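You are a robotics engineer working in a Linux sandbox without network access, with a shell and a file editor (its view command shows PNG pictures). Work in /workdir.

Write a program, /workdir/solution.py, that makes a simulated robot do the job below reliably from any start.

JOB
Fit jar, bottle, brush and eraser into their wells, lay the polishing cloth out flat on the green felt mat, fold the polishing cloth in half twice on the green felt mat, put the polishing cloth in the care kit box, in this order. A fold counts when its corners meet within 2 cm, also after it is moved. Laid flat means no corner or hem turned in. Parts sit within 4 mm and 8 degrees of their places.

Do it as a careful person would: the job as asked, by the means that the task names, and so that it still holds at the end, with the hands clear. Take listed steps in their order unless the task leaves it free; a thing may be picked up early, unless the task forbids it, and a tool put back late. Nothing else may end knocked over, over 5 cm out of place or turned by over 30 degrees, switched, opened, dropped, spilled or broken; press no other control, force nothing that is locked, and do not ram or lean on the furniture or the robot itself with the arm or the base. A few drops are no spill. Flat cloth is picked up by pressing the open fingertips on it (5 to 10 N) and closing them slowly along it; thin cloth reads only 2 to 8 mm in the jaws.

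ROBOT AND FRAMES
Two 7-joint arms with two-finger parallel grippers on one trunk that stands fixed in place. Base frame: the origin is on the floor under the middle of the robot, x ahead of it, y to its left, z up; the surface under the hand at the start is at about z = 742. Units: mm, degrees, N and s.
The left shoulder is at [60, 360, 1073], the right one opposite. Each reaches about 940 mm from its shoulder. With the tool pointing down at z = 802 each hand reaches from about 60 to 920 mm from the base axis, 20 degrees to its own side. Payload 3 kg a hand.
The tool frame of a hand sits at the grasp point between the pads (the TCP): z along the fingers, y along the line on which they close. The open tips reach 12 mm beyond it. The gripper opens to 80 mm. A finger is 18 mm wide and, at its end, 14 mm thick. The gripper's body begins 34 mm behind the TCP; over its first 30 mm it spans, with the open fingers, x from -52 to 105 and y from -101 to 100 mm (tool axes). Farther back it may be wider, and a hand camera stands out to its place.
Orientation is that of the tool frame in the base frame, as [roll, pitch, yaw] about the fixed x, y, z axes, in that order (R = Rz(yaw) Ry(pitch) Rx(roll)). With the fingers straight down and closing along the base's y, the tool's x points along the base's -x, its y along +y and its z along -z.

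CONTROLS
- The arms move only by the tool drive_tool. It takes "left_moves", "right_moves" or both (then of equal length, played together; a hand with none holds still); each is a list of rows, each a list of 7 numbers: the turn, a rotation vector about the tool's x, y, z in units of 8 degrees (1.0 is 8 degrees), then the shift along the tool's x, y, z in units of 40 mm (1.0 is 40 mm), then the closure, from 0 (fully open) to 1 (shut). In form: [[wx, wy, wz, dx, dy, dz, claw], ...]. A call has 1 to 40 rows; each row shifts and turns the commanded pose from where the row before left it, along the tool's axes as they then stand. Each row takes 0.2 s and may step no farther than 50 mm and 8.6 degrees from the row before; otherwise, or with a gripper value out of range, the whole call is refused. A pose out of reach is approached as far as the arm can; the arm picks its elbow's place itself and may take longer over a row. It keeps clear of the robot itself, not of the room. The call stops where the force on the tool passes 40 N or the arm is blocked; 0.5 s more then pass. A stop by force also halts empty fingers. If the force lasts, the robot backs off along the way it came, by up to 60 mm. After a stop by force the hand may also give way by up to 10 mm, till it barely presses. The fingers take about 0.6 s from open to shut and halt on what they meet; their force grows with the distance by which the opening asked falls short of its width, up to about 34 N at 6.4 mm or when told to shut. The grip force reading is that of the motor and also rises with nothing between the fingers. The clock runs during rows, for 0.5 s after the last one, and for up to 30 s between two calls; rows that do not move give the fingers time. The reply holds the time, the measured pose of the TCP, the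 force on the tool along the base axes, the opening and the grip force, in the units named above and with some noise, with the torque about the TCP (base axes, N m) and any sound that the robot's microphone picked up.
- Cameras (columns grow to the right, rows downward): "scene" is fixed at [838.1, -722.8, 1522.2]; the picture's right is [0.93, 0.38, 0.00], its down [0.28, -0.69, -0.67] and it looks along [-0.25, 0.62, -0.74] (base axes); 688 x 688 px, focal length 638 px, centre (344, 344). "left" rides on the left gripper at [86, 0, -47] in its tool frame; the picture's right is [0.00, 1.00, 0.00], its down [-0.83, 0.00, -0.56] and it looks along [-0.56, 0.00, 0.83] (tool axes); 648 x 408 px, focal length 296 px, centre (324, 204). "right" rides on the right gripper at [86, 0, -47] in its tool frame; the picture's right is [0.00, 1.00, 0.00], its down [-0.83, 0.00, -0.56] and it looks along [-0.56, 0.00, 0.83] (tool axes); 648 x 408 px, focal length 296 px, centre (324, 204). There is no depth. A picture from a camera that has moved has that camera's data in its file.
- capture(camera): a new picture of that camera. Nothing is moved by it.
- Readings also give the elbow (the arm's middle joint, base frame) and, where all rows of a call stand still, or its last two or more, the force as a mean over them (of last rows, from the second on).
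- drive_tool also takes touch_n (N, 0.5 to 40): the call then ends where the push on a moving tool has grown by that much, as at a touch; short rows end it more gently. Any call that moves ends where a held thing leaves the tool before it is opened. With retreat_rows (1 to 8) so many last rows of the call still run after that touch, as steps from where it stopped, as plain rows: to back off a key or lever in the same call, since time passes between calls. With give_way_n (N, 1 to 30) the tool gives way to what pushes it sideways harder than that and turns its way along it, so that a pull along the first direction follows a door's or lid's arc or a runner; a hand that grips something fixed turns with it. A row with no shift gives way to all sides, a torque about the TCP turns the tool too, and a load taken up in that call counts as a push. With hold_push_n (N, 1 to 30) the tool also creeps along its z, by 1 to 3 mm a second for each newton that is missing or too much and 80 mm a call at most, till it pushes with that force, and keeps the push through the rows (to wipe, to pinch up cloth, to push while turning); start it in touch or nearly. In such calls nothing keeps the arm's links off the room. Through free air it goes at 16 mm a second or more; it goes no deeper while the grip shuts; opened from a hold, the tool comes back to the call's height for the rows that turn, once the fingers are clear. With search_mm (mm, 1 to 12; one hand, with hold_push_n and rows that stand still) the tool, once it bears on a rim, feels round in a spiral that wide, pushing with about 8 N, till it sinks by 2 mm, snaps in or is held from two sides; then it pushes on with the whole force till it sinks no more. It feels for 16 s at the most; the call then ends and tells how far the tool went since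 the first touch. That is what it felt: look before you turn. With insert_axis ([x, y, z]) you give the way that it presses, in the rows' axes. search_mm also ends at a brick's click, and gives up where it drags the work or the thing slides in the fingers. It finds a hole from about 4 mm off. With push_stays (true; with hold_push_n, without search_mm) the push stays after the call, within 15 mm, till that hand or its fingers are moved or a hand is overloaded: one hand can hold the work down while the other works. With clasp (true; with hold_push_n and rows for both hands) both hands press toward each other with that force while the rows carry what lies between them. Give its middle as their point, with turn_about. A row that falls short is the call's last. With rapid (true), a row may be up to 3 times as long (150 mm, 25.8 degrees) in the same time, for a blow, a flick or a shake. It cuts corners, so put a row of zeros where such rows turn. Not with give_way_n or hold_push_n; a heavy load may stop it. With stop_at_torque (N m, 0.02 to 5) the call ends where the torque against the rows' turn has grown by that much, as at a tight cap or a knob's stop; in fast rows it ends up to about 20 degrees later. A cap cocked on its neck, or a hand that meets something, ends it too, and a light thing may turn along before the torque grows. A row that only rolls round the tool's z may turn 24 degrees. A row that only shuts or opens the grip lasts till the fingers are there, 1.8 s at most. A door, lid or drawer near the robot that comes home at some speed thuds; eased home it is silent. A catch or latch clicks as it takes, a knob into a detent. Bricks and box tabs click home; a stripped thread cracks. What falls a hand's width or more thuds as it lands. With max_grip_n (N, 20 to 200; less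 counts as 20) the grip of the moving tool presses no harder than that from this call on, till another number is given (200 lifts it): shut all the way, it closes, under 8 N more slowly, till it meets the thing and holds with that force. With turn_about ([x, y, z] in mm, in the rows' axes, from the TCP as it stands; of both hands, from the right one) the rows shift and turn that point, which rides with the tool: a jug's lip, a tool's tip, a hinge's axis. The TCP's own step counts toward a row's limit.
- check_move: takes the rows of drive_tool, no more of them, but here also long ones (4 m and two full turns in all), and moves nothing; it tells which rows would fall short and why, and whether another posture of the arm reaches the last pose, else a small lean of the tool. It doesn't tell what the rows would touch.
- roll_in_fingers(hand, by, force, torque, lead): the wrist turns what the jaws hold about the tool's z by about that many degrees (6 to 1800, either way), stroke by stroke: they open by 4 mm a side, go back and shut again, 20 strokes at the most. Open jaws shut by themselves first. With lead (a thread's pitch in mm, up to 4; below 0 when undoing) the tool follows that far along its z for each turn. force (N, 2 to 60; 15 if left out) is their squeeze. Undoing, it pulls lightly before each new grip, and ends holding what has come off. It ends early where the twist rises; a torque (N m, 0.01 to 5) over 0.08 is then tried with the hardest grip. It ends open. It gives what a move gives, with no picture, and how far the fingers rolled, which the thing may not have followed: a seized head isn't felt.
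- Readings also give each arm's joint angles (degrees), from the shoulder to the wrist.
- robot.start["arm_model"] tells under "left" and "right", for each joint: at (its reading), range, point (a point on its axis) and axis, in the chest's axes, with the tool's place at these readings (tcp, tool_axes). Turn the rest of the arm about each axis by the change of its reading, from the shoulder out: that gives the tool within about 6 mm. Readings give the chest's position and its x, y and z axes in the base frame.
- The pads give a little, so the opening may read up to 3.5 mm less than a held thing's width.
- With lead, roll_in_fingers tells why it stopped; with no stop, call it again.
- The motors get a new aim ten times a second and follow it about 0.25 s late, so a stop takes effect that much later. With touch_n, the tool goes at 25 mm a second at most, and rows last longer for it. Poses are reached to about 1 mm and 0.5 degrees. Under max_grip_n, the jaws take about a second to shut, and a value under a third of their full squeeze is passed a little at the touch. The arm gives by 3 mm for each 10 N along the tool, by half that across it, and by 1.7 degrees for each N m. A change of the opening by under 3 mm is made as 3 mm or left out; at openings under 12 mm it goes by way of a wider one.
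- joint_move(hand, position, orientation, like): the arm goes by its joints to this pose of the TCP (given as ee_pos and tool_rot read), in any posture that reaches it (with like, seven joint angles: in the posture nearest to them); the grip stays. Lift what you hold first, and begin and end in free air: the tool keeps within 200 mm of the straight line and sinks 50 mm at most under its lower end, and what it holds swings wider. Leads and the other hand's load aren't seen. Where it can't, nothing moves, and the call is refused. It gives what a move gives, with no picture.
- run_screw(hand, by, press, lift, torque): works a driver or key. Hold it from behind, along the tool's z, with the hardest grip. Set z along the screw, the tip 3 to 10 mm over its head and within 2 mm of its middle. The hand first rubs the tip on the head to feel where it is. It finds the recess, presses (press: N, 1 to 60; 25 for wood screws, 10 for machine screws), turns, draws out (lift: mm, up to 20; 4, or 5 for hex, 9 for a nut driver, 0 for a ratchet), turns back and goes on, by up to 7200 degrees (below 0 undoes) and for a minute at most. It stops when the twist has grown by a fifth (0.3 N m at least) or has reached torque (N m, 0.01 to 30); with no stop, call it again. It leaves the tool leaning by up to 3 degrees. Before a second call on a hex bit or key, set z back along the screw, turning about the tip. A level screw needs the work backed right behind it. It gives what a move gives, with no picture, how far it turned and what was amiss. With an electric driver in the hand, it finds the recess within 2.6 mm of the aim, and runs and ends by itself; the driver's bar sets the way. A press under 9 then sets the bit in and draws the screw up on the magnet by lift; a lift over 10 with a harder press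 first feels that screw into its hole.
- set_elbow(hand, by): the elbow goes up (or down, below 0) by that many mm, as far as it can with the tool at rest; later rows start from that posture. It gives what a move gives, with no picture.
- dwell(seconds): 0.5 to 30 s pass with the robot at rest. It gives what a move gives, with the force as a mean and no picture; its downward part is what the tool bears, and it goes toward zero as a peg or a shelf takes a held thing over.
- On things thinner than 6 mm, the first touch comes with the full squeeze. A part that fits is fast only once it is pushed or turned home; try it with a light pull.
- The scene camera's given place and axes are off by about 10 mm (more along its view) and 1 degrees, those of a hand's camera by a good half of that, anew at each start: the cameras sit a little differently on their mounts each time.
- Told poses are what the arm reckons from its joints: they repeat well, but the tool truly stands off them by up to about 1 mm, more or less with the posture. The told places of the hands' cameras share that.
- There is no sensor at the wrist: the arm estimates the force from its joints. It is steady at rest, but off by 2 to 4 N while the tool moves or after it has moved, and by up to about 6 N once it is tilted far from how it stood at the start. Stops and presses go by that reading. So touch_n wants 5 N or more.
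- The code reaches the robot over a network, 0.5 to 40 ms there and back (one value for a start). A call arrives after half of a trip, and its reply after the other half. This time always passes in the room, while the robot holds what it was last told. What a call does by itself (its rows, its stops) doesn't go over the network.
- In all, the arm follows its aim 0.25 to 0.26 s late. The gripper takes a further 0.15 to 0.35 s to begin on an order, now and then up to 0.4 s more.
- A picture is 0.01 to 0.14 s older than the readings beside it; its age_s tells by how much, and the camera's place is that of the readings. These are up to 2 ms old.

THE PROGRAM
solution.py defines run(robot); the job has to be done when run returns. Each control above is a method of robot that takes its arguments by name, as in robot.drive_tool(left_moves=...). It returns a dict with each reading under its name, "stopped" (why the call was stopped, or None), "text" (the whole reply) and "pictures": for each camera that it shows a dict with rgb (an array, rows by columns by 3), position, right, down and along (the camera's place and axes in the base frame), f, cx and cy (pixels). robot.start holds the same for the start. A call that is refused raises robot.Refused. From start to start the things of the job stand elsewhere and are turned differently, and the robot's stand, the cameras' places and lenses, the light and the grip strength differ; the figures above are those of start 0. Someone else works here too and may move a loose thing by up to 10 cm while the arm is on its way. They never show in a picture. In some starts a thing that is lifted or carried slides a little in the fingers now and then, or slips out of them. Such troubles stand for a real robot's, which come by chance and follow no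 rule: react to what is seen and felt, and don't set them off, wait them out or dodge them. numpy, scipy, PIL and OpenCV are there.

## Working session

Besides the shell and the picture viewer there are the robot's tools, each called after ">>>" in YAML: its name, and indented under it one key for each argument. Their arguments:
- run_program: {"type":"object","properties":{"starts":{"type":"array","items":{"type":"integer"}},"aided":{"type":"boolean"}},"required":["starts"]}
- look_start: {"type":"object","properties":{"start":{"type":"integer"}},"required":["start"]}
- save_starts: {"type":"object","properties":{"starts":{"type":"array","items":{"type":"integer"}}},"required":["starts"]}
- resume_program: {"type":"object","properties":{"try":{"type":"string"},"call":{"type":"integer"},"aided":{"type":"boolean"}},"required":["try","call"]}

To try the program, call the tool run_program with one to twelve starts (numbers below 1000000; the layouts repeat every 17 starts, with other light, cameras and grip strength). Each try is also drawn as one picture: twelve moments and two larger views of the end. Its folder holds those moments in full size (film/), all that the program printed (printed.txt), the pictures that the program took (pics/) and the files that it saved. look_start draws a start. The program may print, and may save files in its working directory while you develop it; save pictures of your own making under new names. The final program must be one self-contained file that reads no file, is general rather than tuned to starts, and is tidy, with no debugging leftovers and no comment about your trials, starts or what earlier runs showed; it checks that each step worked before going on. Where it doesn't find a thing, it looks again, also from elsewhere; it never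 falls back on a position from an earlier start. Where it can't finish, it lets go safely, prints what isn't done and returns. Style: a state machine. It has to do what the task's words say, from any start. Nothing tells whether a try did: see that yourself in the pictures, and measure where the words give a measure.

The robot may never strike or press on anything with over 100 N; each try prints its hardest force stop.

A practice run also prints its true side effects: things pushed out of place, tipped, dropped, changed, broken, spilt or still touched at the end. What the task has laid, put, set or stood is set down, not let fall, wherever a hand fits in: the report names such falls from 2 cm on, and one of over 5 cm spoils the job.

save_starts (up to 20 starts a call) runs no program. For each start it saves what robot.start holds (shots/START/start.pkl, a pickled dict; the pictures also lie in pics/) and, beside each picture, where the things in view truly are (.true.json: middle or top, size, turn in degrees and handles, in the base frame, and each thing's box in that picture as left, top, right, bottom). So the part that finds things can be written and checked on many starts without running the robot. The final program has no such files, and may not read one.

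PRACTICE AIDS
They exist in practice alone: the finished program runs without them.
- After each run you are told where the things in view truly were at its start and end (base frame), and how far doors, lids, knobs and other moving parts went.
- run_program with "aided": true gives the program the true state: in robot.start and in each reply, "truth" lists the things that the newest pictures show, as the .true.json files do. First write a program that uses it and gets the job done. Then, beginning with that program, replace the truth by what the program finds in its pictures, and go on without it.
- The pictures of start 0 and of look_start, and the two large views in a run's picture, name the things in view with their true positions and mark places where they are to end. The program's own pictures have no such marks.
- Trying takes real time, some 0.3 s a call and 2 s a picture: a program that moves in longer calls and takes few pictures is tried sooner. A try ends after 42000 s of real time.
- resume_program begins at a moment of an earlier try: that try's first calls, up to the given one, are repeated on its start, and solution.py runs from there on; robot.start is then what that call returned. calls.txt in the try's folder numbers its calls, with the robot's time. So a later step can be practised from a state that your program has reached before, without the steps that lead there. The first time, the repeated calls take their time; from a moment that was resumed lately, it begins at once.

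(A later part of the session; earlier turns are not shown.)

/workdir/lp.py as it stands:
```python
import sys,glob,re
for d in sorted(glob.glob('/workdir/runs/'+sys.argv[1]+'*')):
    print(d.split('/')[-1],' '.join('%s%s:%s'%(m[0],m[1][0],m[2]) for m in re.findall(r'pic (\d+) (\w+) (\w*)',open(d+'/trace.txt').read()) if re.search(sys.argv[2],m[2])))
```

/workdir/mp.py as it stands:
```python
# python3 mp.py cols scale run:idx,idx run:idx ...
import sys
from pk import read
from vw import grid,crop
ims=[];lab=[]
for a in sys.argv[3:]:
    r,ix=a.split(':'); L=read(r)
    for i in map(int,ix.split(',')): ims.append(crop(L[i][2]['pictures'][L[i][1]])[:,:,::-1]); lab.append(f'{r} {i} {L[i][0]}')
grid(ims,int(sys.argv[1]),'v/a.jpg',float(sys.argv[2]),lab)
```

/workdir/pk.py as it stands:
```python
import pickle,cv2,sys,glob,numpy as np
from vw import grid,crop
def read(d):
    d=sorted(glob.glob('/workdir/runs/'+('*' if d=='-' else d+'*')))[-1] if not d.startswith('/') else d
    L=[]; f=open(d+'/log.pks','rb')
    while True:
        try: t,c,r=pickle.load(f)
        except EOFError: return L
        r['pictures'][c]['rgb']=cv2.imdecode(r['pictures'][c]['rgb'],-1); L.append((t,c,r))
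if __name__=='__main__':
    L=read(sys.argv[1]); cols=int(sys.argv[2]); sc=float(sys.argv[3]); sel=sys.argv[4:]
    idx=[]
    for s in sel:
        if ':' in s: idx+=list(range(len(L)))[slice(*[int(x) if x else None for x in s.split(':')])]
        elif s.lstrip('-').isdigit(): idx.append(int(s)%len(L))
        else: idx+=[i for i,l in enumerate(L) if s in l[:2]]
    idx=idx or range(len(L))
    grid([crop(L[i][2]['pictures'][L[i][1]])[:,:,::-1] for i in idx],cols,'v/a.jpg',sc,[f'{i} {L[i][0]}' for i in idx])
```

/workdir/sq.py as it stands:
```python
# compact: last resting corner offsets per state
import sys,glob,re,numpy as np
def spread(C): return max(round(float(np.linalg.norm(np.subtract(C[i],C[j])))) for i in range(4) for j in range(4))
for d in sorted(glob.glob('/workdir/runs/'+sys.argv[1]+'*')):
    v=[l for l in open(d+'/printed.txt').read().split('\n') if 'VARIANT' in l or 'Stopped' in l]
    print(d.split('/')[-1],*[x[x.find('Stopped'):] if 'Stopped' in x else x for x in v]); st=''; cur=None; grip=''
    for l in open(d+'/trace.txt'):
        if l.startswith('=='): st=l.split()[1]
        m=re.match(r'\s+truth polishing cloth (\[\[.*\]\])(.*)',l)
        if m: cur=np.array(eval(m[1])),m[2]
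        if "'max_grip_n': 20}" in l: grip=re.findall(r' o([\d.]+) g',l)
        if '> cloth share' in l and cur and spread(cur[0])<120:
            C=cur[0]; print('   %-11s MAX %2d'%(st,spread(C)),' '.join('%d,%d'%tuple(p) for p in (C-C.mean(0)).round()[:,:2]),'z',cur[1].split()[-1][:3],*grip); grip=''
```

>>> run_program:
  starts: [73,74,75,76,77,78,79,80,81,82,83,84]
  aided: true

```text
start 73: the program ran to its end; ended at 374 s after 287 calls; force stops 0; side effects: none; picture: runs/073_start73/film.png
truly, at the start (base frame, mm): shoe cream jar middle [588.0, 87.0, 763.0], turned 40.0 degrees; sole wash bottle middle [768.0, -9.0, 788.0], turned -25.0 degrees; polish brush middle [497.0, -53.0, 760.0], turned 88.0 degrees; suede eraser middle [638.0, 172.0, 758.0], turned -173.0 degrees; polishing cloth middle [704.0, 321.0, 753.0], its own corners [[604.0, 415.0, 744.0], [526.0, 306.0, 743.0], [809.0, 261.0, 743.0], [877.0, 352.0, 747.0]], 39% lying open; green felt mat top [710.0, 35.0, 742.0], turned 90.0 degrees; care kit box top [616.0, -270.0, 746.0], turned -90.0 degrees; care kit box middle [655.0, -270.0, 755.0], turned -90.0 degrees; number one cube middle [580.0, 590.0, 754.0], turned -96.0 degrees; harbour style block middle [642.0, 595.0, 754.0], turned -87.0 degrees; sale header middle [780.0, 610.0, 781.0], turned -90.0 degrees
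truly, at the end (base frame, mm): shoe cream jar middle [758.0, -204.0, 771.0], turned 40.0 degrees; sole wash bottle middle [757.0, -261.0, 796.0], turned -25.0 degrees; polish brush middle [772.0, -328.0, 768.0], turned 90.0 degrees; suede eraser middle [736.0, -328.0, 766.0], turned 90.0 degrees; polishing cloth middle [615.0, -255.0, 752.0], its own corners [[553.0, -171.0, 767.0], [556.0, -179.0, 757.0], [539.0, -214.0, 747.0], [548.0, -171.0, 751.0]], 29% lying open; green felt mat top [710.0, 35.0, 742.0], turned 90.0 degrees; care kit box top [616.0, -270.0, 746.0], turned -90.0 degrees; number one cube middle [580.0, 590.0, 754.0], turned -96.0 degrees; care kit box middle [655.0, -270.0, 755.0], turned -90.0 degrees
VARIANT 15 lay 1 iron first
smooth_cloth smooth_cloth centre_cloth fold_once fold_twice stow_cloth check_all

start 74: the program ran to its end; ended at 365 s after 269 calls; force stops 0; side effects: none; picture: runs/073_start74/film.png
truly, at the start (base frame, mm): shoe cream jar middle [612.0, 60.0, 763.0], turned 175.0 degrees; sole wash bottle middle [605.0, -69.0, 788.0], turned 27.0 degrees; polish brush middle [724.0, -10.0, 760.0], turned 103.0 degrees; suede eraser middle [579.0, -191.0, 758.0], turned 137.0 degrees; polishing cloth middle [695.0, 201.0, 753.0], its own corners [[602.0, 300.0, 744.0], [516.0, 198.0, 743.0], [795.0, 133.0, 743.0], [871.0, 219.0, 750.0]], 39% lying open; green felt mat top [710.0, -65.0, 742.0], turned 90.0 degrees; care kit box top [616.0, -370.0, 746.0], turned -90.0 degrees; care kit box middle [655.0, -370.0, 755.0], turned -90.0 degrees; number one cube middle [580.0, 490.0, 754.0], turned -96.0 degrees; harbour style block middle [642.0, 495.0, 754.0], turned -87.0 degrees
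truly, at the end (base frame, mm): shoe cream jar middle [758.0, -304.0, 771.0], turned 175.0 degrees; sole wash bottle middle [759.0, -361.0, 796.0], turned 27.0 degrees; polish brush middle [773.0, -428.0, 768.0], turned 90.0 degrees; suede eraser middle [736.0, -428.0, 766.0], turned -90.0 degrees; polishing cloth middle [614.0, -360.0, 751.0], its own corners [[542.0, -277.0, 750.0], [556.0, -277.0, 753.0], [545.0, -294.0, 752.0], [540.0, -291.0, 747.0]], 28% lying open; green felt mat top [710.0, -65.0, 742.0], turned 90.0 degrees; care kit box top [617.0, -370.0, 746.0], turned -90.0 degrees; number one cube middle [580.0, 490.0, 754.0], turned -96.0 degrees; care kit box middle [656.0, -370.0, 755.0], turned -90.0 degrees
VARIANT 15 lay 2 iron first
smooth_cloth smooth_cloth centre_cloth fold_once fold_twice stow_cloth check_all

start 75: the program ran to its end; ended at 358 s after 270 calls; force stops 0; side effects: none; picture: runs/073_start75/film.png
truly, at the start (base frame, mm): shoe cream jar middle [579.0, 15.0, 763.0], turned 118.0 degrees; sole wash bottle middle [666.0, -115.0, 788.0], turned -130.0 degrees; polish brush middle [592.0, -186.0, 760.0], turned 101.0 degrees; suede eraser middle [764.0, -23.0, 758.0], turned 144.0 degrees; polishing cloth middle [734.0, 223.0, 753.0], its own corners [[631.0, 314.0, 744.0], [555.0, 206.0, 743.0], [839.0, 164.0, 743.0], [907.0, 258.0, 749.0]], 39% lying open; green felt mat top [710.0, -65.0, 742.0], turned 90.0 degrees; care kit box top [616.0, -370.0, 746.0], turned -90.0 degrees; care kit box middle [655.0, -370.0, 755.0], turned -90.0 degrees; number one cube middle [580.0, 490.0, 754.0], turned -96.0 degrees
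truly, at the end (base frame, mm): shoe cream jar middle [757.0, -303.0, 771.0], turned 118.0 degrees; sole wash bottle middle [757.0, -362.0, 796.0], turned -130.0 degrees; polish brush middle [773.0, -429.0, 768.0], turned 90.0 degrees; suede eraser middle [735.0, -428.0, 766.0], turned 90.0 degrees; polishing cloth middle [616.0, -367.0, 751.0], its own corners [[547.0, -278.0, 751.0], [563.0, -299.0, 753.0], [551.0, -311.0, 753.0], [549.0, -271.0, 747.0]], 29% lying open; green felt mat top [710.0, -65.0, 742.0], turned 90.0 degrees; care kit box top [616.0, -370.0, 746.0], turned -90.0 degrees; care kit box middle [655.0, -370.0, 755.0], turned -90.0 degrees
VARIANT 17 lay 0 iron first
smooth_cloth smooth_cloth centre_cloth fold_once fold_twice stow_cloth check_all

start 76: the program ran to its end; ended at 368 s after 270 calls; force stops 0; side effects: none; picture: runs/073_start76/film.png
truly, at the start (base frame, mm): shoe cream jar middle [708.0, 9.0, 763.0], turned -91.0 degrees; sole wash bottle middle [650.0, 121.0, 788.0], turned -131.0 degrees; polish brush middle [580.0, 39.0, 760.0], turned 120.0 degrees; suede eraser middle [791.0, -45.0, 758.0], turned 76.0 degrees; polishing cloth middle [785.0, 337.0, 753.0], its own corners [[663.0, 399.0, 744.0], [617.0, 274.0, 743.0], [902.0, 307.0, 743.0], [945.0, 412.0, 750.0]], 39% lying open; green felt mat top [760.0, 35.0, 742.0], turned 90.0 degrees; care kit box top [666.0, -270.0, 746.0], turned -90.0 degrees; care kit box middle [705.0, -270.0, 755.0], turned -90.0 degrees; number one cube middle [630.0, 590.0, 754.0], turned -96.0 degrees; harbour style block middle [692.0, 595.0, 754.0], turned -87.0 degrees
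truly, at the end (base frame, mm): shoe cream jar middle [808.0, -203.0, 771.0], turned -92.0 degrees; sole wash bottle middle [807.0, -260.0, 796.0], turned -132.0 degrees; polish brush middle [823.0, -327.0, 768.0], turned 90.0 degrees; suede eraser middle [786.0, -327.0, 766.0], turned 90.0 degrees; polishing cloth middle [660.0, -269.0, 753.0], its own corners [[589.0, -196.0, 749.0], [593.0, -198.0, 754.0], [572.0, -225.0, 747.0], [591.0, -193.0, 747.0]], 27% lying open; green felt mat top [760.0, 35.0, 742.0], turned 90.0 degrees; care kit box top [666.0, -270.0, 746.0], turned -90.0 degrees; number one cube middle [630.0, 590.0, 754.0], turned -96.0 degrees; harbour style block middle [692.0, 595.0, 754.0], turned -87.0 degrees; dune style block middle [630.0, 680.0, 754.0], turned -90.0 degrees; care kit box middle [705.0, -269.0, 755.0], turned -90.0 degrees; number zero cube middle [692.0, 680.0, 754.0], turned -82.0 degrees
VARIANT 17 lay 1 iron first
smooth_cloth smooth_cloth centre_cloth fold_once fold_twice stow_cloth check_all

start 77: the program ran to its end; ended at 232 s after 184 calls; force stops 1, the hardest at 40 N; side effects: none; picture: runs/073_start77/film.png
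truly, at the start (base frame, mm): shoe cream jar middle [517.0, 16.0, 763.0], turned 84.0 degrees; sole wash bottle middle [618.0, -121.0, 788.0], turned 137.0 degrees; polish brush middle [494.0, -106.0, 760.0], turned -112.0 degrees; suede eraser middle [749.0, -63.0, 758.0], turned -34.0 degrees; polishing cloth middle [725.0, 167.0, 753.0], its own corners [[631.0, 264.0, 744.0], [546.0, 163.0, 743.0], [826.0, 99.0, 743.0], [900.0, 189.0, 748.0]], 39% lying open; green felt mat top [710.0, -115.0, 742.0], turned 90.0 degrees; care kit box top [616.0, -420.0, 746.0], turned -90.0 degrees; care kit box middle [655.0, -420.0, 755.0], turned -90.0 degrees; number one cube middle [580.0, 440.0, 754.0], turned -96.0 degrees
truly, at the end (base frame, mm): shoe cream jar middle [759.0, -356.0, 771.0], turned 85.0 degrees; sole wash bottle middle [758.0, -413.0, 796.0], turned 140.0 degrees; polish brush middle [774.0, -479.0, 768.0], turned -90.0 degrees; suede eraser middle [741.0, -479.0, 771.0], turned -90.0 degrees; polishing cloth middle [725.0, 167.0, 753.0], its own corners [[631.0, 264.0, 744.0], [546.0, 163.0, 743.0], [826.0, 99.0, 743.0], [900.0, 189.0, 748.0]], 39% lying open; green felt mat top [710.0, -115.0, 742.0], turned 90.0 degrees; care kit box top [617.0, -420.0, 746.0], turned -90.0 degrees; number one cube middle [580.0, 440.0, 754.0], turned -96.0 degrees; dune style block middle [580.0, 530.0, 754.0], turned -90.0 degrees; harbour style block middle [642.0, 445.0, 754.0], turned -87.0 degrees; care kit box middle [656.0, -421.0, 755.0], turned -90.0 degrees; meadow style block middle [704.0, 530.0, 754.0], turned -88.0 degrees; sale header middle [780.0, 460.0, 781.0], turned -90.0 degrees; header rack middle [780.0, 460.0, 750.0], turned -90.0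 degrees
VARIANT 17 lay 2 iron first
stand_part inspect_part inspect_part inspect_part Stopped: no hand can take the eraser

start 78: the program ran to its end; ended at 355 s after 257 calls; force stops 0; side effects: none; picture: runs/073_start78/film.png
truly, at the start (base frame, mm): shoe cream jar middle [737.0, -102.0, 763.0], turned 55.0 degrees; sole wash bottle middle [649.0, -152.0, 788.0], turned -33.0 degrees; polish brush middle [583.0, -143.0, 760.0], turned -86.0 degrees; suede eraser middle [587.0, -61.0, 758.0], turned -165.0 degrees; polishing cloth middle [727.0, 243.0, 753.0], its own corners [[623.0, 332.0, 744.0], [550.0, 220.0, 743.0], [834.0, 187.0, 743.0], [899.0, 280.0, 749.0]], 39% lying open; green felt mat top [710.0, -15.0, 742.0], turned 90.0 degrees; care kit box top [616.0, -320.0, 746.0], turned -90.0 degrees; care kit box middle [655.0, -320.0, 755.0], turned -90.0 degrees
truly, at the end (base frame, mm): shoe cream jar middle [756.0, -254.0, 771.0], turned 55.0 degrees; sole wash bottle middle [756.0, -312.0, 796.0], turned -33.0 degrees; polish brush middle [771.0, -378.0, 768.0], turned -90.0 degrees; suede eraser middle [734.0, -378.0, 766.0], turned 90.0 degrees; polishing cloth middle [617.0, -306.0, 751.0], its own corners [[557.0, -221.0, 766.0], [572.0, -221.0, 770.0], [539.0, -264.0, 747.0], [551.0, -221.0, 752.0]], 29% lying open; green felt mat top [710.0, -15.0, 742.0], turned 90.0 degrees; care kit box top [614.0, -320.0, 746.0], turned -90.0 degrees; number one cube middle [580.0, 540.0, 754.0], turned -96.0 degrees; harbour style block middle [642.0, 545.0, 754.0], turned -87.0 degrees; dune style block middle [580.0, 630.0, 754.0], turned -90.0 degrees; care kit box middle [653.0, -320.0, 755.0], turned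 -90.0 degrees; number zero cube middle [642.0, 630.0, 754.0], turned -82.0 degrees; meadow style block middle [704.0, 630.0, 754.0], turned -88.0 degrees; sale header middle [780.0, 560.0, 781.0], turned -90.0 degrees
VARIANT 15 lay 0 tap first
smooth_cloth smooth_cloth centre_cloth fold_once fold_twice stow_cloth check_all

start 79: the program ran to its end; ended at 316 s after 230 calls; force stops 0; side effects: none; picture: runs/073_start79/film.png
truly, at the start (base frame, mm): shoe cream jar middle [764.0, -85.0, 763.0], turned 102.0 degrees; sole wash bottle middle [612.0, 65.0, 788.0], turned -176.0 degrees; polish brush middle [702.0, -7.0, 760.0], turned -34.0 degrees; suede eraser middle [555.0, 121.0, 758.0], turned -164.0 degrees; polishing cloth middle [719.0, 317.0, 753.0], its own corners [[605.0, 393.0, 744.0], [543.0, 277.0, 743.0], [832.0, 273.0, 743.0], [884.0, 377.0, 748.0]], 39% lying open; green felt mat top [710.0, 35.0, 742.0], turned 90.0 degrees; care kit box top [616.0, -270.0, 746.0], turned -90.0 degrees; care kit box middle [655.0, -270.0, 755.0], turned -90.0 degrees
truly, at the end (base frame, mm): shoe cream jar middle [757.0, -204.0, 771.0], turned 136.0 degrees; sole wash bottle middle [758.0, -261.0, 796.0], turned -176.0 degrees; polish brush middle [773.0, -327.0, 768.0], turned -89.0 degrees; suede eraser middle [735.0, -328.0, 766.0], turned 90.0 degrees; polishing cloth middle [594.0, -7.0, 753.0], its own corners [[694.0, -67.0, 743.0], [707.0, -28.0, 745.0], [672.0, 94.0, 744.0], [653.0, 51.0, 747.0]], 35% lying open; green felt mat top [710.0, 35.0, 742.0], turned 90.0 degrees; care kit box top [616.0, -270.0, 746.0], turned -90.0 degrees; care kit box middle [655.0, -270.0, 755.0], turned -90.0 degrees
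VARIANT 15 lay 1 tap first
inspect_part smooth_cloth smooth_cloth centre_cloth fold_once fold_twice Stopped: the second fold is not neat

start 80: the program ran to its end; ended at 397 s after 299 calls; force stops 19, the hardest at 65 N; side effects: none; picture: runs/073_start80/film.png
truly, at the start (base frame, mm): shoe cream jar middle [666.0, 25.0, 763.0], turned -87.0 degrees; sole wash bottle middle [520.0, -205.0, 788.0], turned 9.0 degrees; polish brush middle [651.0, -115.0, 760.0], turned 160.0 degrees; suede eraser middle [566.0, -117.0, 758.0], turned -175.0 degrees; polishing cloth middle [714.0, 209.0, 753.0], its own corners [[621.0, 310.0, 744.0], [534.0, 209.0, 743.0], [813.0, 140.0, 743.0], [889.0, 227.0, 749.0]], 39% lying open; green felt mat top [710.0, -65.0, 742.0], turned 90.0 degrees; care kit box top [616.0, -370.0, 746.0], turned -90.0 degrees; care kit box middle [655.0, -370.0, 755.0], turned -90.0 degrees; number one cube middle [580.0, 490.0, 754.0], turned -96.0 degrees; harbour style block middle [642.0, 495.0, 754.0], turned -87.0 degrees; sale header middle [780.0, 510.0, 781.0], turned -90.0 degrees
truly, at the end (base frame, mm): shoe cream jar middle [755.0, -303.0, 771.0], turned -86.0 degrees; sole wash bottle middle [757.0, -362.0, 796.0], turned 9.0 degrees; polish brush middle [616.0, -224.0, 756.0], turned -178.0 degrees; suede eraser middle [734.0, -428.0, 766.0], turned 90.0 degrees; polishing cloth middle [616.0, -133.0, 747.0], its own corners [[541.0, -55.0, 746.0], [554.0, -61.0, 749.0], [542.0, -78.0, 748.0], [539.0, -61.0, 743.0]], 27% lying open; green felt mat top [710.0, -65.0, 742.0], turned 90.0 degrees; care kit box top [615.0, -370.0, 746.0], turned -90.0 degrees; number one cube middle [580.0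, 490.0, 754.0], turned -96.0 degrees; dune style block middle [580.0, 580.0, 754.0], turned -90.0 degrees; harbour style block middle [642.0, 495.0, 754.0], turned -87.0 degrees; number zero cube middle [642.0, 580.0, 754.0], turned -82.0 degrees; care kit box middle [654.0, -370.0, 755.0], turned -90.0 degrees; meadow style block middle [704.0, 580.0, 754.0], turned -88.0 degrees; sale header middle [780.0, 510.0, 781.0], turned -90.0 degrees; header rack middle [780.0, 510.0, 750.0], turned -90.0 degrees
VARIANT 15 lay 2 tap first
inspect_part inspect_part smooth_cloth smooth_cloth centre_cloth fold_once fold_twice stow_cloth check_all

start 81: the program ran to its end; ended at 347 s after 256 calls; force stops 0; side effects: none; picture: runs/073_start81/film.png
truly, at the start (base frame, mm): shoe cream jar middle [706.0, 69.0, 763.0], turned 170.0 degrees; sole wash bottle middle [784.0, -78.0, 788.0], turned -11.0 degrees; polish brush middle [726.0, -147.0, 760.0], turned -179.0 degrees; suede eraser middle [636.0, 81.0, 758.0], turned 128.0 degrees; polishing cloth middle [753.0, 277.0, 753.0], its own corners [[628.0, 332.0, 744.0], [587.0, 206.0, 743.0], [872.0, 253.0, 743.0], [907.0, 364.0, 749.0]], 39% lying open; green felt mat top [760.0, -15.0, 742.0], turned 90.0 degrees; care kit box top [666.0, -320.0, 746.0], turned -90.0 degrees; care kit box middle [705.0, -320.0, 755.0], turned -90.0 degrees
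truly, at the end (base frame, mm): shoe cream jar middle [808.0, -254.0, 771.0], turned 171.0 degrees; sole wash bottle middle [808.0, -312.0, 796.0], turned -12.0 degrees; polish brush middle [824.0, -378.0, 768.0], turned -90.0 degrees; suede eraser middle [786.0, -379.0, 766.0], turned 90.0 degrees; polishing cloth middle [661.0, -306.0, 754.0], its own corners [[598.0, -221.0, 760.0], [599.0, -228.0, 759.0], [577.0, -266.0, 747.0], [594.0, -230.0, 747.0]], 27% lying open; green felt mat top [760.0, -15.0, 742.0], turned 90.0 degrees; care kit box top [666.0, -320.0, 746.0], turned -90.0 degrees; number one cube middle [630.0, 540.0, 754.0], turned -96.0 degrees; dune style block middle [630.0, 630.0, 754.0], turned -90.0 degrees; harbour style block middle [692.0, 545.0, 754.0], turned -87.0 degrees; number zero cube middle [692.0, 630.0, 754.0], turned -82.0 degrees; care kit box middle [705.0, -320.0, 755.0], turned -90.0 degrees
VARIANT 17 lay 0 tap first
smooth_cloth smooth_cloth centre_cloth fold_once fold_twice stow_cloth check_all

start 82: the program ran to its end; ended at 299 s after 212 calls; force stops 0; side effects: none; picture: runs/073_start82/film.png
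truly, at the start (base frame, mm): shoe cream jar middle [715.0, -63.0, 763.0], turned 164.0 degrees; sole wash bottle middle [607.0, -32.0, 788.0], turned -163.0 degrees; polish brush middle [508.0, -129.0, 760.0], turned 117.0 degrees; suede eraser middle [784.0, -143.0, 758.0], turned -77.0 degrees; polishing cloth middle [694.0, 143.0, 753.0], its own corners [[587.0, 227.0, 744.0], [517.0, 114.0, 743.0], [805.0, 92.0, 743.0], [864.0, 192.0, 750.0]], 39% lying open; green felt mat top [710.0, -115.0, 742.0], turned 90.0 degrees; care kit box top [616.0, -420.0, 746.0], turned -90.0 degrees; care kit box middle [655.0, -420.0, 755.0], turned -90.0 degrees; number one cube middle [580.0, 440.0, 754.0], turned -96.0 degrees
truly, at the end (base frame, mm): shoe cream jar middle [758.0, -355.0, 771.0], turned 164.0 degrees; sole wash bottle middle [759.0, -411.0, 796.0], turned -163.0 degrees; polish brush middle [775.0, -479.0, 768.0], turned 90.0 degrees; suede eraser middle [736.0, -478.0, 766.0], turned -90.0 degrees; polishing cloth middle [672.0, -3.0, 745.0], its own corners [[522.0, 65.0, 743.0], [826.0, 61.0, 745.0], [823.0, 64.0, 746.0], [523.0, 72.0, 745.0]], 51% lying open; green felt mat top [710.0, -115.0, 742.0], turned 90.0 degrees; care kit box top [617.0, -420.0, 746.0], turned -90.0 degrees; number one cube middle [580.0, 440.0, 754.0], turned -96.0 degrees; dune style block middle [580.0, 530.0, 754.0], turned -90.0 degrees; harbour style block middle [642.0, 445.0, 754.0], turned -87.0 degrees; number zero cube middle [642.0, 530.0, 754.0], turned -82.0 degrees; care kit box middle [656.0, -420.0, 755.0], turned -90.0 degrees; meadow style block middle [704.0, 530.0, 754.0], turned -88.0 degrees; sale header middle [780.0, 460.0, 781.0], turned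 -90.0 degrees; header rack middle [780.0, 460.0, 750.0], turned -90.0 degrees
VARIANT 17 lay 1 tap first
smooth_cloth smooth_cloth centre_cloth fold_once fold_twice

start 83: the program ran to its end; ended at 357 s after 258 calls; force stops 0; side effects: none; picture: runs/073_start83/film.png
truly, at the start (base frame, mm): shoe cream jar middle [718.0, -70.0, 763.0], turned -51.0 degrees; sole wash bottle middle [577.0, 77.0, 788.0], turned -21.0 degrees; polish brush middle [578.0, -12.0, 760.0], turned -5.0 degrees; suede eraser middle [709.0, 53.0, 758.0], turned -177.0 degrees; polishing cloth middle [725.0, 266.0, 753.0], its own corners [[624.0, 358.0, 744.0], [546.0, 250.0, 743.0], [830.0, 207.0, 743.0], [899.0, 296.0, 750.0]], 39% lying open; green felt mat top [710.0, 35.0, 742.0], turned 90.0 degrees; care kit box top [616.0, -270.0, 746.0], turned -90.0 degrees; care kit box middle [655.0, -270.0, 755.0], turned -90.0 degrees; number one cube middle [580.0, 590.0, 754.0], turned -96.0 degrees; harbour style block middle [642.0, 595.0, 754.0], turned -87.0 degrees; sale header middle [780.0, 610.0, 781.0], turned -90.0 degrees; header rack middle [780.0, 610.0, 750.0], turned -90.0 degrees
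truly, at the end (base frame, mm): shoe cream jar middle [757.0, -203.0, 771.0], turned -51.0 degrees; sole wash bottle middle [757.0, -262.0, 796.0], turned -22.0 degrees; polish brush middle [772.0, -327.0, 768.0], turned 90.0 degrees; suede eraser middle [734.0, -328.0, 766.0], turned 90.0 degrees; polishing cloth middle [611.0, -275.0, 751.0], its own corners [[539.0, -201.0, 749.0], [539.0, -201.0, 751.0], [534.0, -209.0, 752.0], [546.0, -204.0, 747.0]], 27% lying open; green felt mat top [710.0, 35.0, 742.0], turned 90.0 degrees; care kit box top [616.0, -270.0, 746.0], turned -90.0 degrees; number one cube middle [580.0, 590.0, 754.0], turned -96.0 degrees; harbour style block middle [642.0, 595.0, 754.0], turned -87.0 degrees; dune style block middle [580.0, 680.0, 754.0], turned -90.0 degrees; care kit box middle [655.0, -270.0, 755.0], turned -90.0 degrees; number zero cube middle [642.0, 680.0, 754.0], turned -82.0 degrees
VARIANT 17 lay 2 tap first
smooth_cloth smooth_cloth centre_cloth fold_once fold_twice stow_cloth check_all

start 84: the program ran to its end; ended at 356 s after 265 calls; force stops 0; side effects: none; picture: runs/073_start84/film.png
truly, at the start (base frame, mm): shoe cream jar middle [576.0, -161.0, 763.0], turned -24.0 degrees; sole wash bottle middle [564.0, -26.0, 788.0], turned 89.0 degrees; polish brush middle [755.0, -20.0, 760.0], turned 97.0 degrees; suede eraser middle [730.0, -127.0, 758.0], turned -45.0 degrees; polishing cloth middle [741.0, 130.0, 753.0], its own corners [[636.0, 217.0, 744.0], [563.0, 106.0, 743.0], [849.0, 75.0, 743.0], [914.0, 169.0, 750.0]], 39% lying open; green felt mat top [710.0, -65.0, 742.0], turned 90.0 degrees; care kit box top [616.0, -370.0, 746.0], turned -90.0 degrees; care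 kit box middle [655.0, -370.0, 755.0], turned -90.0 degrees; number one cube middle [580.0, 490.0, 754.0], turned -96.0 degrees; harbour style block middle [642.0, 495.0, 754.0], turned -87.0 degrees
truly, at the end (base frame, mm): shoe cream jar middle [757.0, -305.0, 771.0], turned -27.0 degrees; sole wash bottle middle [757.0, -362.0, 796.0], turned 92.0 degrees; polish brush middle [773.0, -429.0, 768.0], turned 89.0 degrees; suede eraser middle [736.0, -428.0, 766.0], turned -90.0 degrees; polishing cloth middle [615.0, -367.0, 751.0], its own corners [[539.0, -284.0, 750.0], [570.0, -294.0, 752.0], [555.0, -308.0, 751.0], [545.0, -273.0, 747.0]], 29% lying open; green felt mat top [710.0, -65.0, 742.0], turned 90.0 degrees; care kit box top [616.0, -370.0, 746.0], turned -90.0 degrees; care kit box middle [655.0, -370.0, 755.0], turned -90.0 degrees; sale header middle [780.0, 510.0, 781.0], turned -90.0 degrees; header rack middle [780.0, 510.0, 750.0], turned -90.0 degrees
VARIANT 15 lay 0 iron first
inspect_part smooth_cloth smooth_cloth centre_cloth fold_once fold_twice stow_cloth check_all
```

```bash
cd /workdir && python3 sq.py 073
```

```text
073_start73 VARIANT 15 lay 1 iron first
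   fold_twice  MAX 17 3,-1 6,-5 -3,1 -7,4 z 770 3.4 2.9
   ironed      MAX 41 17,-5 -4,-4 -21,9 9,0 z 768
   tapped      MAX 39 16,-4 -4,-4 -22,9 10,0 z 768
   stow_cloth  MAX 40 4,16 4,-4 -8,-22 0,10 z 767
   check_all   MAX 49 4,13 7,5 -10,-30 -1,13 z 783 2.1
073_start74 VARIANT 15 lay 2 iron first
   fold_twice  MAX 14 6,-4 3,-2 -2,7 -7,0 z 777 3.2 2.2
   ironed      MAX 17 9,-1 1,-7 -7,3 -2,5 z 768
   tapped      MAX 15 8,1 1,-8 -7,3 -2,5 z 768
   stow_cloth  MAX 16 -2,8 8,3 -2,-8 -4,-3 z 769
   check_all   MAX 22 -4,8 10,8 -1,-9 -6,-6 z 770 2.2
073_start75 VARIANT 17 lay 0 iron first
   fold_twice  MAX 16 0,-2 6,-6 -3,2 -4,5 z 777 3.7 3.0
   ironed      MAX 40 17,0 -8,-8 -23,2 14,6 z 775
   tapped      MAX 37 15,0 -7,-8 -22,2 14,6 z 776
   stow_cloth  MAX 38 -1,15 9,-7 -1,-23 -6,14 z 765
   check_all   MAX 40 -6,12 10,-9 -2,-21 -4,19 z 775 4.4
073_start76 VARIANT 17 lay 1 iron first
   fold_twice  MAX 14 -1,1 6,-1 3,-3 -7,2 z 786 3.6 2.2
   ironed      MAX 11 4,3 2,-5 -4,-3 -2,4 z 779
   tapped      MAX 10 2,4 0,-5 -4,-2 0,3 z 780
   stow_cloth  MAX  9 -4,2 4,1 2,-4 -1,0 z 780
   check_all   MAX 37 3,7 7,5 -14,-22 5,10 z 790 4.6
073_start77 VARIANT 17 lay 2 iron first Stopped: no hand can take the eraser
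073_start78 VARIANT 15 lay 0 tap first
   fold_twice  MAX 13 0,-2 4,-3 2,2 -6,3 z 782 3.4 3.5
   tapped      MAX 10 1,-2 2,-4 0,2 -4,4 z 777
   ironed      MAX 49 12,-4 10,-14 -28,16 6,1 z 768
   stow_cloth  MAX 50 3,12 13,12 -14,-30 -1,7 z 767
   check_all   MAX 59 2,11 17,11 -16,-32 -4,11 z 778 2.2
073_start79 VARIANT 15 lay 1 tap first Stopped: the second fold is not neat
073_start80 VARIANT 15 lay 2 tap first
   fold_twice  MAX 13 4,-2 5,-3 -3,3 -6,1 z 779 3.4 2.9
   tapped      MAX 10 3,-1 4,-4 -3,3 -3,1 z 778
   ironed      MAX 23 9,2 1,-10 -14,2 3,4 z 765
   stow_cloth  MAX 23 -3,9 10,3 -2,-14 -4,3 z 766
   check_all   MAX 23 -3,9 10,3 -2,-14 -5,3 z 767 0.0
073_start81 VARIANT 17 lay 0 tap first
   fold_twice  MAX 24 1,1 9,-5 2,1 -13,3 z 788 4.0 2.5
   tapped      MAX 22 2,2 8,-6 2,0 -11,4 z 789
   ironed      MAX 19 10,-2 -1,-2 -8,3 0,2 z 786
   stow_cloth  MAX 19 0,10 2,0 -3,-8 0,0 z 786
   check_all   MAX 51 6,15 7,8 -15,-30 2,6 z 785 2.2
073_start82 VARIANT 17 lay 1 tap first
073_start83 VARIANT 17 lay 2 tap first
   fold_twice  MAX 25 1,-2 9,4 -1,11 -8,-13 z 780 3.6 2.7
   tapped      MAX 25 1,-2 7,4 0,10 -8,-12 z 780
   ironed      MAX 14 0,1 6,-2 0,6 -7,-4 z 769
   stow_cloth  MAX 14 0,0 0,6 -6,-2 6,-6 z 768
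   check_all   MAX 14 0,3 0,3 -6,-5 6,0 z 776 6.3
073_start84 VARIANT 15 lay 0 iron first
   fold_twice  MAX 17 2,0 7,-4 0,2 -8,2 z 775 3.4 3.1
   ironed      MAX 28 11,5 3,-14 -17,2 2,7 z 765
   tapped      MAX 26 9,6 3,-15 -16,1 3,7 z 765
   stow_cloth  MAX 26 -7,8 14,6 0,-16 -7,2 z 767
   check_all   MAX 37 -13,6 18,-4 3,-18 -7,17 z 774 4.5
```

```bash
cd /workdir; for s in 073_start76 073_start81 070_start63; do echo $s; sed -n '/^== stow_cloth/,/^== check_all/p' runs/$s/trace.txt | cut -c1-230 | grep -v "cpu\|^#.* n=1   | [lr].*890\|truth [^p]\|truth polish b"; done; python3 lp.py 073_start[78][169] "fold_tw|stow|check|turn_p|iron|tap"
```

```text
073_start76
== stow_cloth  (after call 246)
#247 t=340.0 real 3 n=4   | r [666.2, -34.8, 890.0] [-179.9, 0.2, -90.3] F[0.0, -2.4, -1.0] o80.0 g0
#248 t=342.7 real 6 n=11   | r [636.2, -15.1, 1030.0] [-179.8, -20.0, -164.2] F[-1.2, -1.9, -2.2] o80.0 g0
#249 pic 59 right stow_cloth
     truth polishing cloth [[593, 37, 745], [601, 36, 749], [599, 31, 749], [596, 35, 743]] 0.27 780.0
   > cloth share 0.272 yaw 0.0 [671. -35.] [[592, 37], [591, -117], [744, -97], [758, 34]] [154, 154, 132, 166, 203, 225] TRUE ([9, 5, 8, 4, 9, 8], (0.27, 780.0))
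#250 t=343.6 real 2 n=1   | r [636.3, -15.3, 1029.8] [-179.8, -20.1, -164.1] F[-1.2, -2.0, -2.4] o80.0 g0
#251 t=345.1 real 3 n=5   | r [669.2, -98.5, 889.7] [175.8, -0.2, -172.9] F[0.2, -0.5, -1.1] o50.0 g0
#252 pic 60 right stow_cloth
#253 t=346.2 real 2 n=2   | r [669.1, -98.3, 799.3] [175.8, -0.3, -172.9] F[0.0, 0.1, -0.4] o42.0 g0
#254 t=347.3 real 8 n=3   | r [669.3, -97.7, 759.7] [175.7, -0.2, -172.9] F[-0.6, -1.6, -0.1] o42.0 g0
#255 t=348.5 real 7 n=3   | r [669.3, -98.2, 757.2] [176.0, 0.0, -173.1] F[-3.7, -2.1, 8.3] o42.0 g0
#256 t=350.0 real 12 n=5 {'max_grip_n': 200}  | r [669.3, -87.6, 757.4] [175.7, 0.3, -173.3] F[-2.2, -4.0, 7.7] o17.8 g4
#257 t=351.1 real 8 n=3   | r [667.0, -83.4, 759.4] [175.8, 0.1, -173.2] F[-1.5, -2.1, 0.1] o16.8 g0
#258 t=353.5 real 20 n=1 {'max_grip_n': 20}  | r [667.6, -83.5, 760.8] [175.6, -0.1, -173.3] F[-2.1, -2.6, 2.7] o4.6 g23
#259 pic 61 right stow_cloth
     truth polishing cloth [[589, 40, 745], [596, 40, 750], [580, 16, 743], [592, 37, 743]] 0.25 788.0
#260 t=356.6 real 41 n=13   | r [661.4, -200.4, 811.5] [150.2, -0.1, 179.9] F[0.5, -1.4, -1.2] o4.2 g21
#261 pic 62 right stow_cloth
     truth polishing cloth [[591, -81, 745], [597, -82, 750], [578, -111, 749], [594, -83, 743]] 0.22 824.0
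#262 t=359.6 real 47 n=12   | r [660.7, -325.5, 788.6] [150.2, -0.1, 179.9] F[-1.2, 0.7, 1.1] o4.2 g22
#263 pic 63 right stow_cloth
     truth polishing cloth [[588, -196, 749], [593, -198, 754], [572, -229, 747], [591, -193, 747]] 0.24 804.0
#264 t=360.7 real 14 n=1   | r [660.8, -325.5, 788.6] [150.2, -0.1, 179.9] F[-1.0, 0.5, 1.2] o24.2 g0
#265 t=362.0 real 11 n=4   | r [660.9, -345.1, 823.6] [150.2, -0.1, 179.9] F[1.0, -0.7, -0.7] o24.2 g0
== check_all  (after call 265)
073_start81
== stow_cloth  (after call 231)
#232 t=318.8 real 3 n=4   | r [666.4, -86.6, 890.2] [-179.9, -0.2, -89.8] F[-0.4, -0.1, 0.7] o79.6 g0
#233 t=321.5 real 6 n=11   | r [636.2, -64.3, 1029.3] [179.9, -20.2, -166.2] F[0.8, 0.3, -0.2] o79.6 g0
#234 pic 58 right stow_cloth
     truth polishing cloth [[593, -7, 745], [595, -17, 749], [590, -25, 749], [593, -17, 743]] 0.26 786.0
   > cloth share 0.284 yaw -1.8 [667. -89.] [[593, -6], [589, -171], [740, -157], [753, -12]] [165, 152, 146, 160, 211, 228] TRUE ([11, 9, 10, 10, 19, 6], (0.26, 786.0))
#235 t=322.4 real 2 n=1   | r [636.3, -64.4, 1029.2] [179.9, -20.2, -166.1] F[0.7, 0.4, -0.6] o79.6 g0
#236 t=323.9 real 3 n=5   | r [663.3, -157.5, 890.4] [175.7, 0.1, -177.1] F[0.1, 1.1, 1.3] o41.8 g0
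#237 pic 59 right stow_cloth
#238 t=325.0 real 3 n=2   | r [663.6, -157.1, 800.1] [175.8, 0.0, -177.1] F[0.6, 0.1, 0.2] o41.8 g0
#239 t=326.2 real 6 n=3   | r [663.7, -156.6, 759.6] [175.8, 0.1, -177.1] F[0.5, 1.3, 1.5] o41.8 g0
#240 t=327.3 real 7 n=3   | r [663.9, -156.9, 757.1] [176.0, 0.1, -177.2] F[-1.5, 1.0, 8.1] o41.8 g0
#241 t=329.4 real 17 n=5 {'max_grip_n': 200} stopped in row 5 (right hand): the held thing left the tool; the commanded pose is now the measured one | r [664.8, -145.1, 757.7] [175.7, 0.3, -177.4] F[0.5, 0.3, 2.8] o17.3 g0
#242 t=330.4 real 7 n=2   | r [664.3, -145.0, 757.3] [175.7, 0.4, -177.4] F[0.8, 0.4, 5.8] o17.3 g0
#243 t=331.5 real 10 n=3   | r [663.0, -142.7, 760.0] [175.8, 0.2, -177.4] F[-0.8, 1.5, 1.1] o16.9 g1
#244 t=332.6 real 11 n=1 {'max_grip_n': 20}  | r [663.1, -142.7, 760.3] [175.8, 0.2, -177.4] F[-0.5, 1.3, 1.6] o2.2 g20
#245 pic 60 right stow_cloth
     truth polishing cloth [[597, 3, 745], [599, -6, 749], [593, -15, 749], [596, -7, 743]] 0.25 783.0
#246 t=335.6 real 35 n=12   | r [660.8, -253.2, 812.9] [149.9, 0.0, -179.9] F[-0.4, 0.3, 2.4] o2.2 g20
#247 pic 61 right stow_cloth
     truth polishing cloth [[597, -106, 745], [599, -116, 751], [579, -151, 745], [594, -118, 743]] 0.25 814.0
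#248 t=338.6 real 37 n=12   | r [661.3, -378.1, 790.5] [149.9, 0.0, -179.9] F[0.7, 0.7, 2.1] o2.2 g20
#249 pic 62 right stow_cloth
     truth polishing cloth [[598, -221, 760], [599, -228, 759], [577, -266, 747], [594, -230, 747]] 0.26 792.0
#250 t=339.7 real 11 n=1   | r [661.4, -378.0, 790.5] [149.9, 0.0, -179.9] F[0.4, 0.7, 2.1] o24.1 g0
#251 t=341.1 real 4 n=4   | r [661.1, -397.9, 825.2] [149.9, 0.0, -179.9] F[1.3, 0.6, 1.7] o24.1 g0
== check_all  (after call 251)
070_start63
== stow_cloth  (after call 220)
#221 t=310.2 real 2 n=4   | r [616.2, -138.1, 890.2] [-179.6, 0.0, -90.2] F[-1.0, 0.6, 0.5] o80.0 g0
#222 t=313.0 real 5 n=11   | r [598.0, -104.3, 1030.0] [-179.8, -20.4, -166.7] F[-0.3, 0.0, 1.2] o80.0 g0
#223 pic 56 right stow_cloth
     truth polishing cloth [[555, -67, 744], [549, -61, 747], [546, -66, 748], [552, -70, 743]] 0.26 785.0
   > cloth share 0.282 yaw -2.3 [ 619. -143.] [[549, -60], [530, -218], [695, -219], [702, -70]] [159, 165, 149, 153, 216, 227] TRUE ([9, 6, 9, 4, 10, 10], (0.26, 785.0))
#224 t=313.8 real 2 n=1   | r [598.0, -104.3, 1029.8] [-179.8, -20.4, -166.6] F[-0.5, 0.0, 1.1] o80.0 g0
#225 t=315.3 real 2 n=5   | r [615.0, -210.3, 890.1] [175.7, 0.0, 179.7] F[-0.9, 0.6, 0.0] o48.8 g0
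#226 pic 57 right stow_cloth
#227 t=316.3 real 2 n=2   | r [615.7, -209.3, 800.4] [175.7, 0.0, 179.7] F[-0.2, -0.1, 0.1] o40.2 g0
#228 t=317.4 real 5 n=3   | r [615.6, -208.9, 759.5] [175.7, 0.0, 179.8] F[-0.2, 0.8, 1.0] o40.2 g0
#229 t=318.5 real 10 n=3   | r [615.5, -209.3, 756.8] [176.0, 0.1, 179.7] F[-2.6, 0.5, 7.1] o40.2 g0
#230 t=320.4 real 15 n=4 {'max_grip_n': 200}  | r [617.1, -199.5, 756.9] [175.8, 0.4, 179.9] F[-0.8, -1.8, 5.1] o17.9 g0
#231 t=321.5 real 7 n=3   | r [615.9, -195.1, 759.7] [175.9, 0.3, 180.0] F[0.4, 0.1, 0.2] o18.3 g0
#232 t=323.8 real 18 n=1 {'max_grip_n': 20}  | r [615.6, -194.6, 760.1] [175.7, 0.4, -180.0] F[-0.1, 1.1, 2.3] o4.7 g21
#233 pic 58 right stow_cloth
     truth polishing cloth [[549, -66, 744], [545, -60, 747], [543, -65, 748], [547, -70, 743]] 0.26 784.0
#234 t=326.7 real 33 n=12   | r [610.3, -304.9, 811.3] [149.9, 0.0, 179.7] F[-1.0, 0.2, -0.4] o4.7 g20
#235 pic 59 right stow_cloth
     truth polishing cloth [[544, -184, 744], [540, -179, 748], [538, -184, 749], [541, -187, 743]] 0.23 819.0
#236 t=329.7 real 31 n=12   | r [609.5, -430.0, 788.5] [149.9, 0.0, 179.8] F[-0.2, -0.3, 0.3] o4.7 g20
#237 pic 60 right stow_cloth
     truth polishing cloth [[540, -297, 749], [538, -295, 752], [535, -301, 752], [539, -297, 747]] 0.26 796.0
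#238 t=330.8 real 10 n=1   | r [609.5, -430.0, 788.5] [149.9, 0.0, 179.8] F[0.0, -0.7, 0.3] o24.6 g0
#239 t=332.2 real 10 n=4   | r [609.3, -449.8, 823.4] [150.0, 0.0, 179.8] F[-0.2, -0.3, -0.4] o24.6 g0
== check_all  (after call 239)
073_start76 47r:fold_twice 48l:fold_twice 49r:fold_twice 50l:fold_twice 51r:fold_twice 52l:fold_twice 53r:fold_twice 54r:fold_twice 55r:ironed 56r:ironed 57r:tapped 58r:turn_packet 59r:stow_cloth 60r:stow_cloth 61r:stow_cloth 62r:stow_cloth 63r:stow_cloth 64r:check_all
073_start79 53r:fold_twice 54l:fold_twice 55r:fold_twice 56l:fold_twice 57r:fold_twice 58l:fold_twice 59r:fold_twice 60r:fold_twice
073_start81 46r:fold_twice 47l:fold_twice 48r:fold_twice 49l:fold_twice 50r:fold_twice 51l:fold_twice 52r:fold_twice 53r:fold_twice 54r:turn_packet 55r:tapped 56r:ironed 57r:turn_packet 58r:stow_cloth 59r:stow_cloth 60r:stow_cloth 61r:stow_cloth 62r:stow_cloth 63r:check_all
```

```bash
cd /workdir && python3 mp.py 4 0.7 073_start76:60,61,62,64 073_start81:59,60,61,63 070_start63:57,58,59,61 073_start79:56,57,58,60; sed -n '/^== fold_twice/,$p' runs/073_start79/trace.txt | cut -c1-300 | grep -v "cpu\|truth [^p]\|truth polish b" | sed -n '5,32p'
```

```text
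     truth polishing cloth [[529, 105, 743], [829, 69, 744], [824, 74, 745], [521, 111, 743]] 0.52 763.0
   > cloth share 0.528 yaw -8.3 [669.  21.] [[521, 112], [508, -37], [816, -82], [830, 69]] [150, 311, 152, 312, 353, 339] TRUE ([302, 7, 305, 10, 297, 311], (0.52, 763.0))
#205 t=276.4 real 2 n=1   | l [429.4, 419.3, 999.7] [-179.8, 0.1, -179.9] F[-1.2, -0.3, 1.2] o79.9 g0 | r [591.7, 22.5, 1029.4] [-179.9, -10.0, -162.5] F[0.0, -0.2, -0.5] o79.4 g0
#206 t=279.7 real 8 n=14   | l [680.0, 124.9, 888.5] [-179.2, 19.7, 82.0] F[-2.0, -1.4, 3.0] o56.7 g0 | r [653.0, -70.3, 890.2] [179.2, 19.9, -97.9] F[0.6, 0.2, -1.7] o56.7 g0
#207 pic 54 left fold_twice
#208 pic 55 right fold_twice
#209 t=281.4 real 4 n=5   | l [673.0, 76.4, 785.7] [-179.2, 19.7, 82.1] F[-2.9, 0.4, 1.3] o56.7 g0 | r [659.4, -20.5, 786.9] [179.2, 19.9, -98.0] F[0.0, -0.4, -1.1] o56.7 g0
#210 t=282.3 real 6 n=2   | l [672.6, 76.3, 760.0] [-179.2, 19.8, 82.1] F[-0.8, -0.9, 1.9] o56.7 g0 | r [660.4, -21.7, 762.3] [179.2, 19.9, -98.0] F[-0.2, -0.6, 0.2] o56.7 g0
#211 t=284.2 real 22 n=7   | l [674.1, 76.1, 758.4] [-179.9, 19.6, 81.9] F[-12.7, -0.3, 31.1] o56.4 g0 | r [660.2, -20.4, 757.9] [179.8, 20.0, -97.8] F[-6.4, -1.6, 23.4] o56.7 g0
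#212 t=287.1 real 39 n=7 {'max_grip_n': 200}  | l [677.2, 75.6, 758.6] [180.0, 19.8, 81.8] F[-0.4, -4.0, 29.9] o21.6 g6 | r [661.7, -19.4, 758.0] [179.9, 20.0, -97.5] F[-2.2, 1.1, 23.3] o20.8 g7
#213 t=289.3 real 30 n=5   | l [673.2, 76.7, 759.3] [-179.4, 19.8, 82.0] F[-2.1, -2.5, 5.2] o20.0 g0 | r [659.6, -21.6, 760.5] [179.3, 19.7, -97.6] F[-0.2, 0.2, 0.4] o21.1 g0
#214 t=292.1 real 40 n=1 {'max_grip_n': 20}  | l [672.5, 76.6, 759.5] [-179.3, 19.9, 81.9] F[-3.0, -2.3, 5.6] o2.7 g18 | r [659.5, -21.2, 760.6] [179.4, 19.9, -97.6] F[1.0, 1.8, 1.9] o2.4 g20
#215 pic 56 left fold_twice
     truth polishing cloth [[530, 81, 743], [820, 71, 745], [797, 89, 745], [540, 84, 744]] 0.45 780.0
#216 pic 57 right fold_twice
#217 t=295.3 real 44 n=13   | l [767.0, 63.9, 903.9] [170.1, 19.8, 81.9] F[-2.0, -1.1, -0.7] o2.7 g18 | r [753.5, -34.5, 905.6] [-170.0, 19.8, -97.7] F[-0.2, 1.3, 0.2] o2.4 g20
#218 pic 58 left fold_twice
     truth polishing cloth [[685, -62, 743], [790, 10, 744], [797, 58, 760], [736, 45, 762]] 0.17 910.0
#219 pic 59 right fold_twice
     truth polishing cloth [[685, -62, 743], [790, 10, 744], [797, 58, 759], [736, 45, 762]] 0.17 910.0
#220 t=300.2 real 61 n=22   | l [534.3, 96.0, 769.6] [160.2, 19.9, 82.1] F[-2.1, 0.6, 1.1] o2.7 g18 | r [520.8, -2.3, 769.9] [-159.9, 20.1, -97.7] F[0.2, 1.1, 0.2] o2.4 g20
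#221 t=301.4 real 10 n=1   | l [534.4, 97.0, 768.3] [160.2, 19.9, 82.1] F[-2.8, 2.6, 1.3] o23.5 g0 | r [520.8, -2.4, 769.8] [-160.0, 20.1, -97.7] F[-0.3, -0.5, -0.7] o24.3 g0
#222 t=302.5 real 8 n=3   | l [519.1, 99.0, 803.1] [160.2, 19.9, 82.1] F[-2.2, 0.3, -0.3] o23.5 g0 | r [505.1, -0.6, 804.4] [-160.0, 20.1, -97.7] F[-0.9, 0.1, -0.8] o24.3 g0
#223 t=304.1 real 4 n=5   | l [680.6, 126.1, 888.4] [-179.0, 20.0, 82.2] F[-3.2, 0.6, -0.9] o23.5 g0 | r [653.0, -72.0, 889.4] [179.0, 19.7, -97.9] F[-0.2, -0.8, -0.6] o24.3 g0
#224 t=304.8 real 2 n=1   | l [680.2, 126.4, 888.5] [-179.1, 20.0, 82.2] F[-3.2, 1.1, -1.1] o23.5 g0
#225 t=308.1 real 8 n=14   | l [430.0, 420.1, 1000.9] [-180.0, -0.2, -179.9] F[-2.9, 0.9, 1.4] o79.7 g0
#226 t=308.8 real 2 n=1   | r [652.6, -71.3, 889.8] [179.1, 19.7, -97.9] F[0.6, -0.6, -0.7] o24.3 g0
#227 t=311.6 real 7 n=11   | r [583.3, 38.6, 1030.2] [179.8, -19.8, -160.8] F[0.5, 0.5, -0.9] o79.9 g0
```

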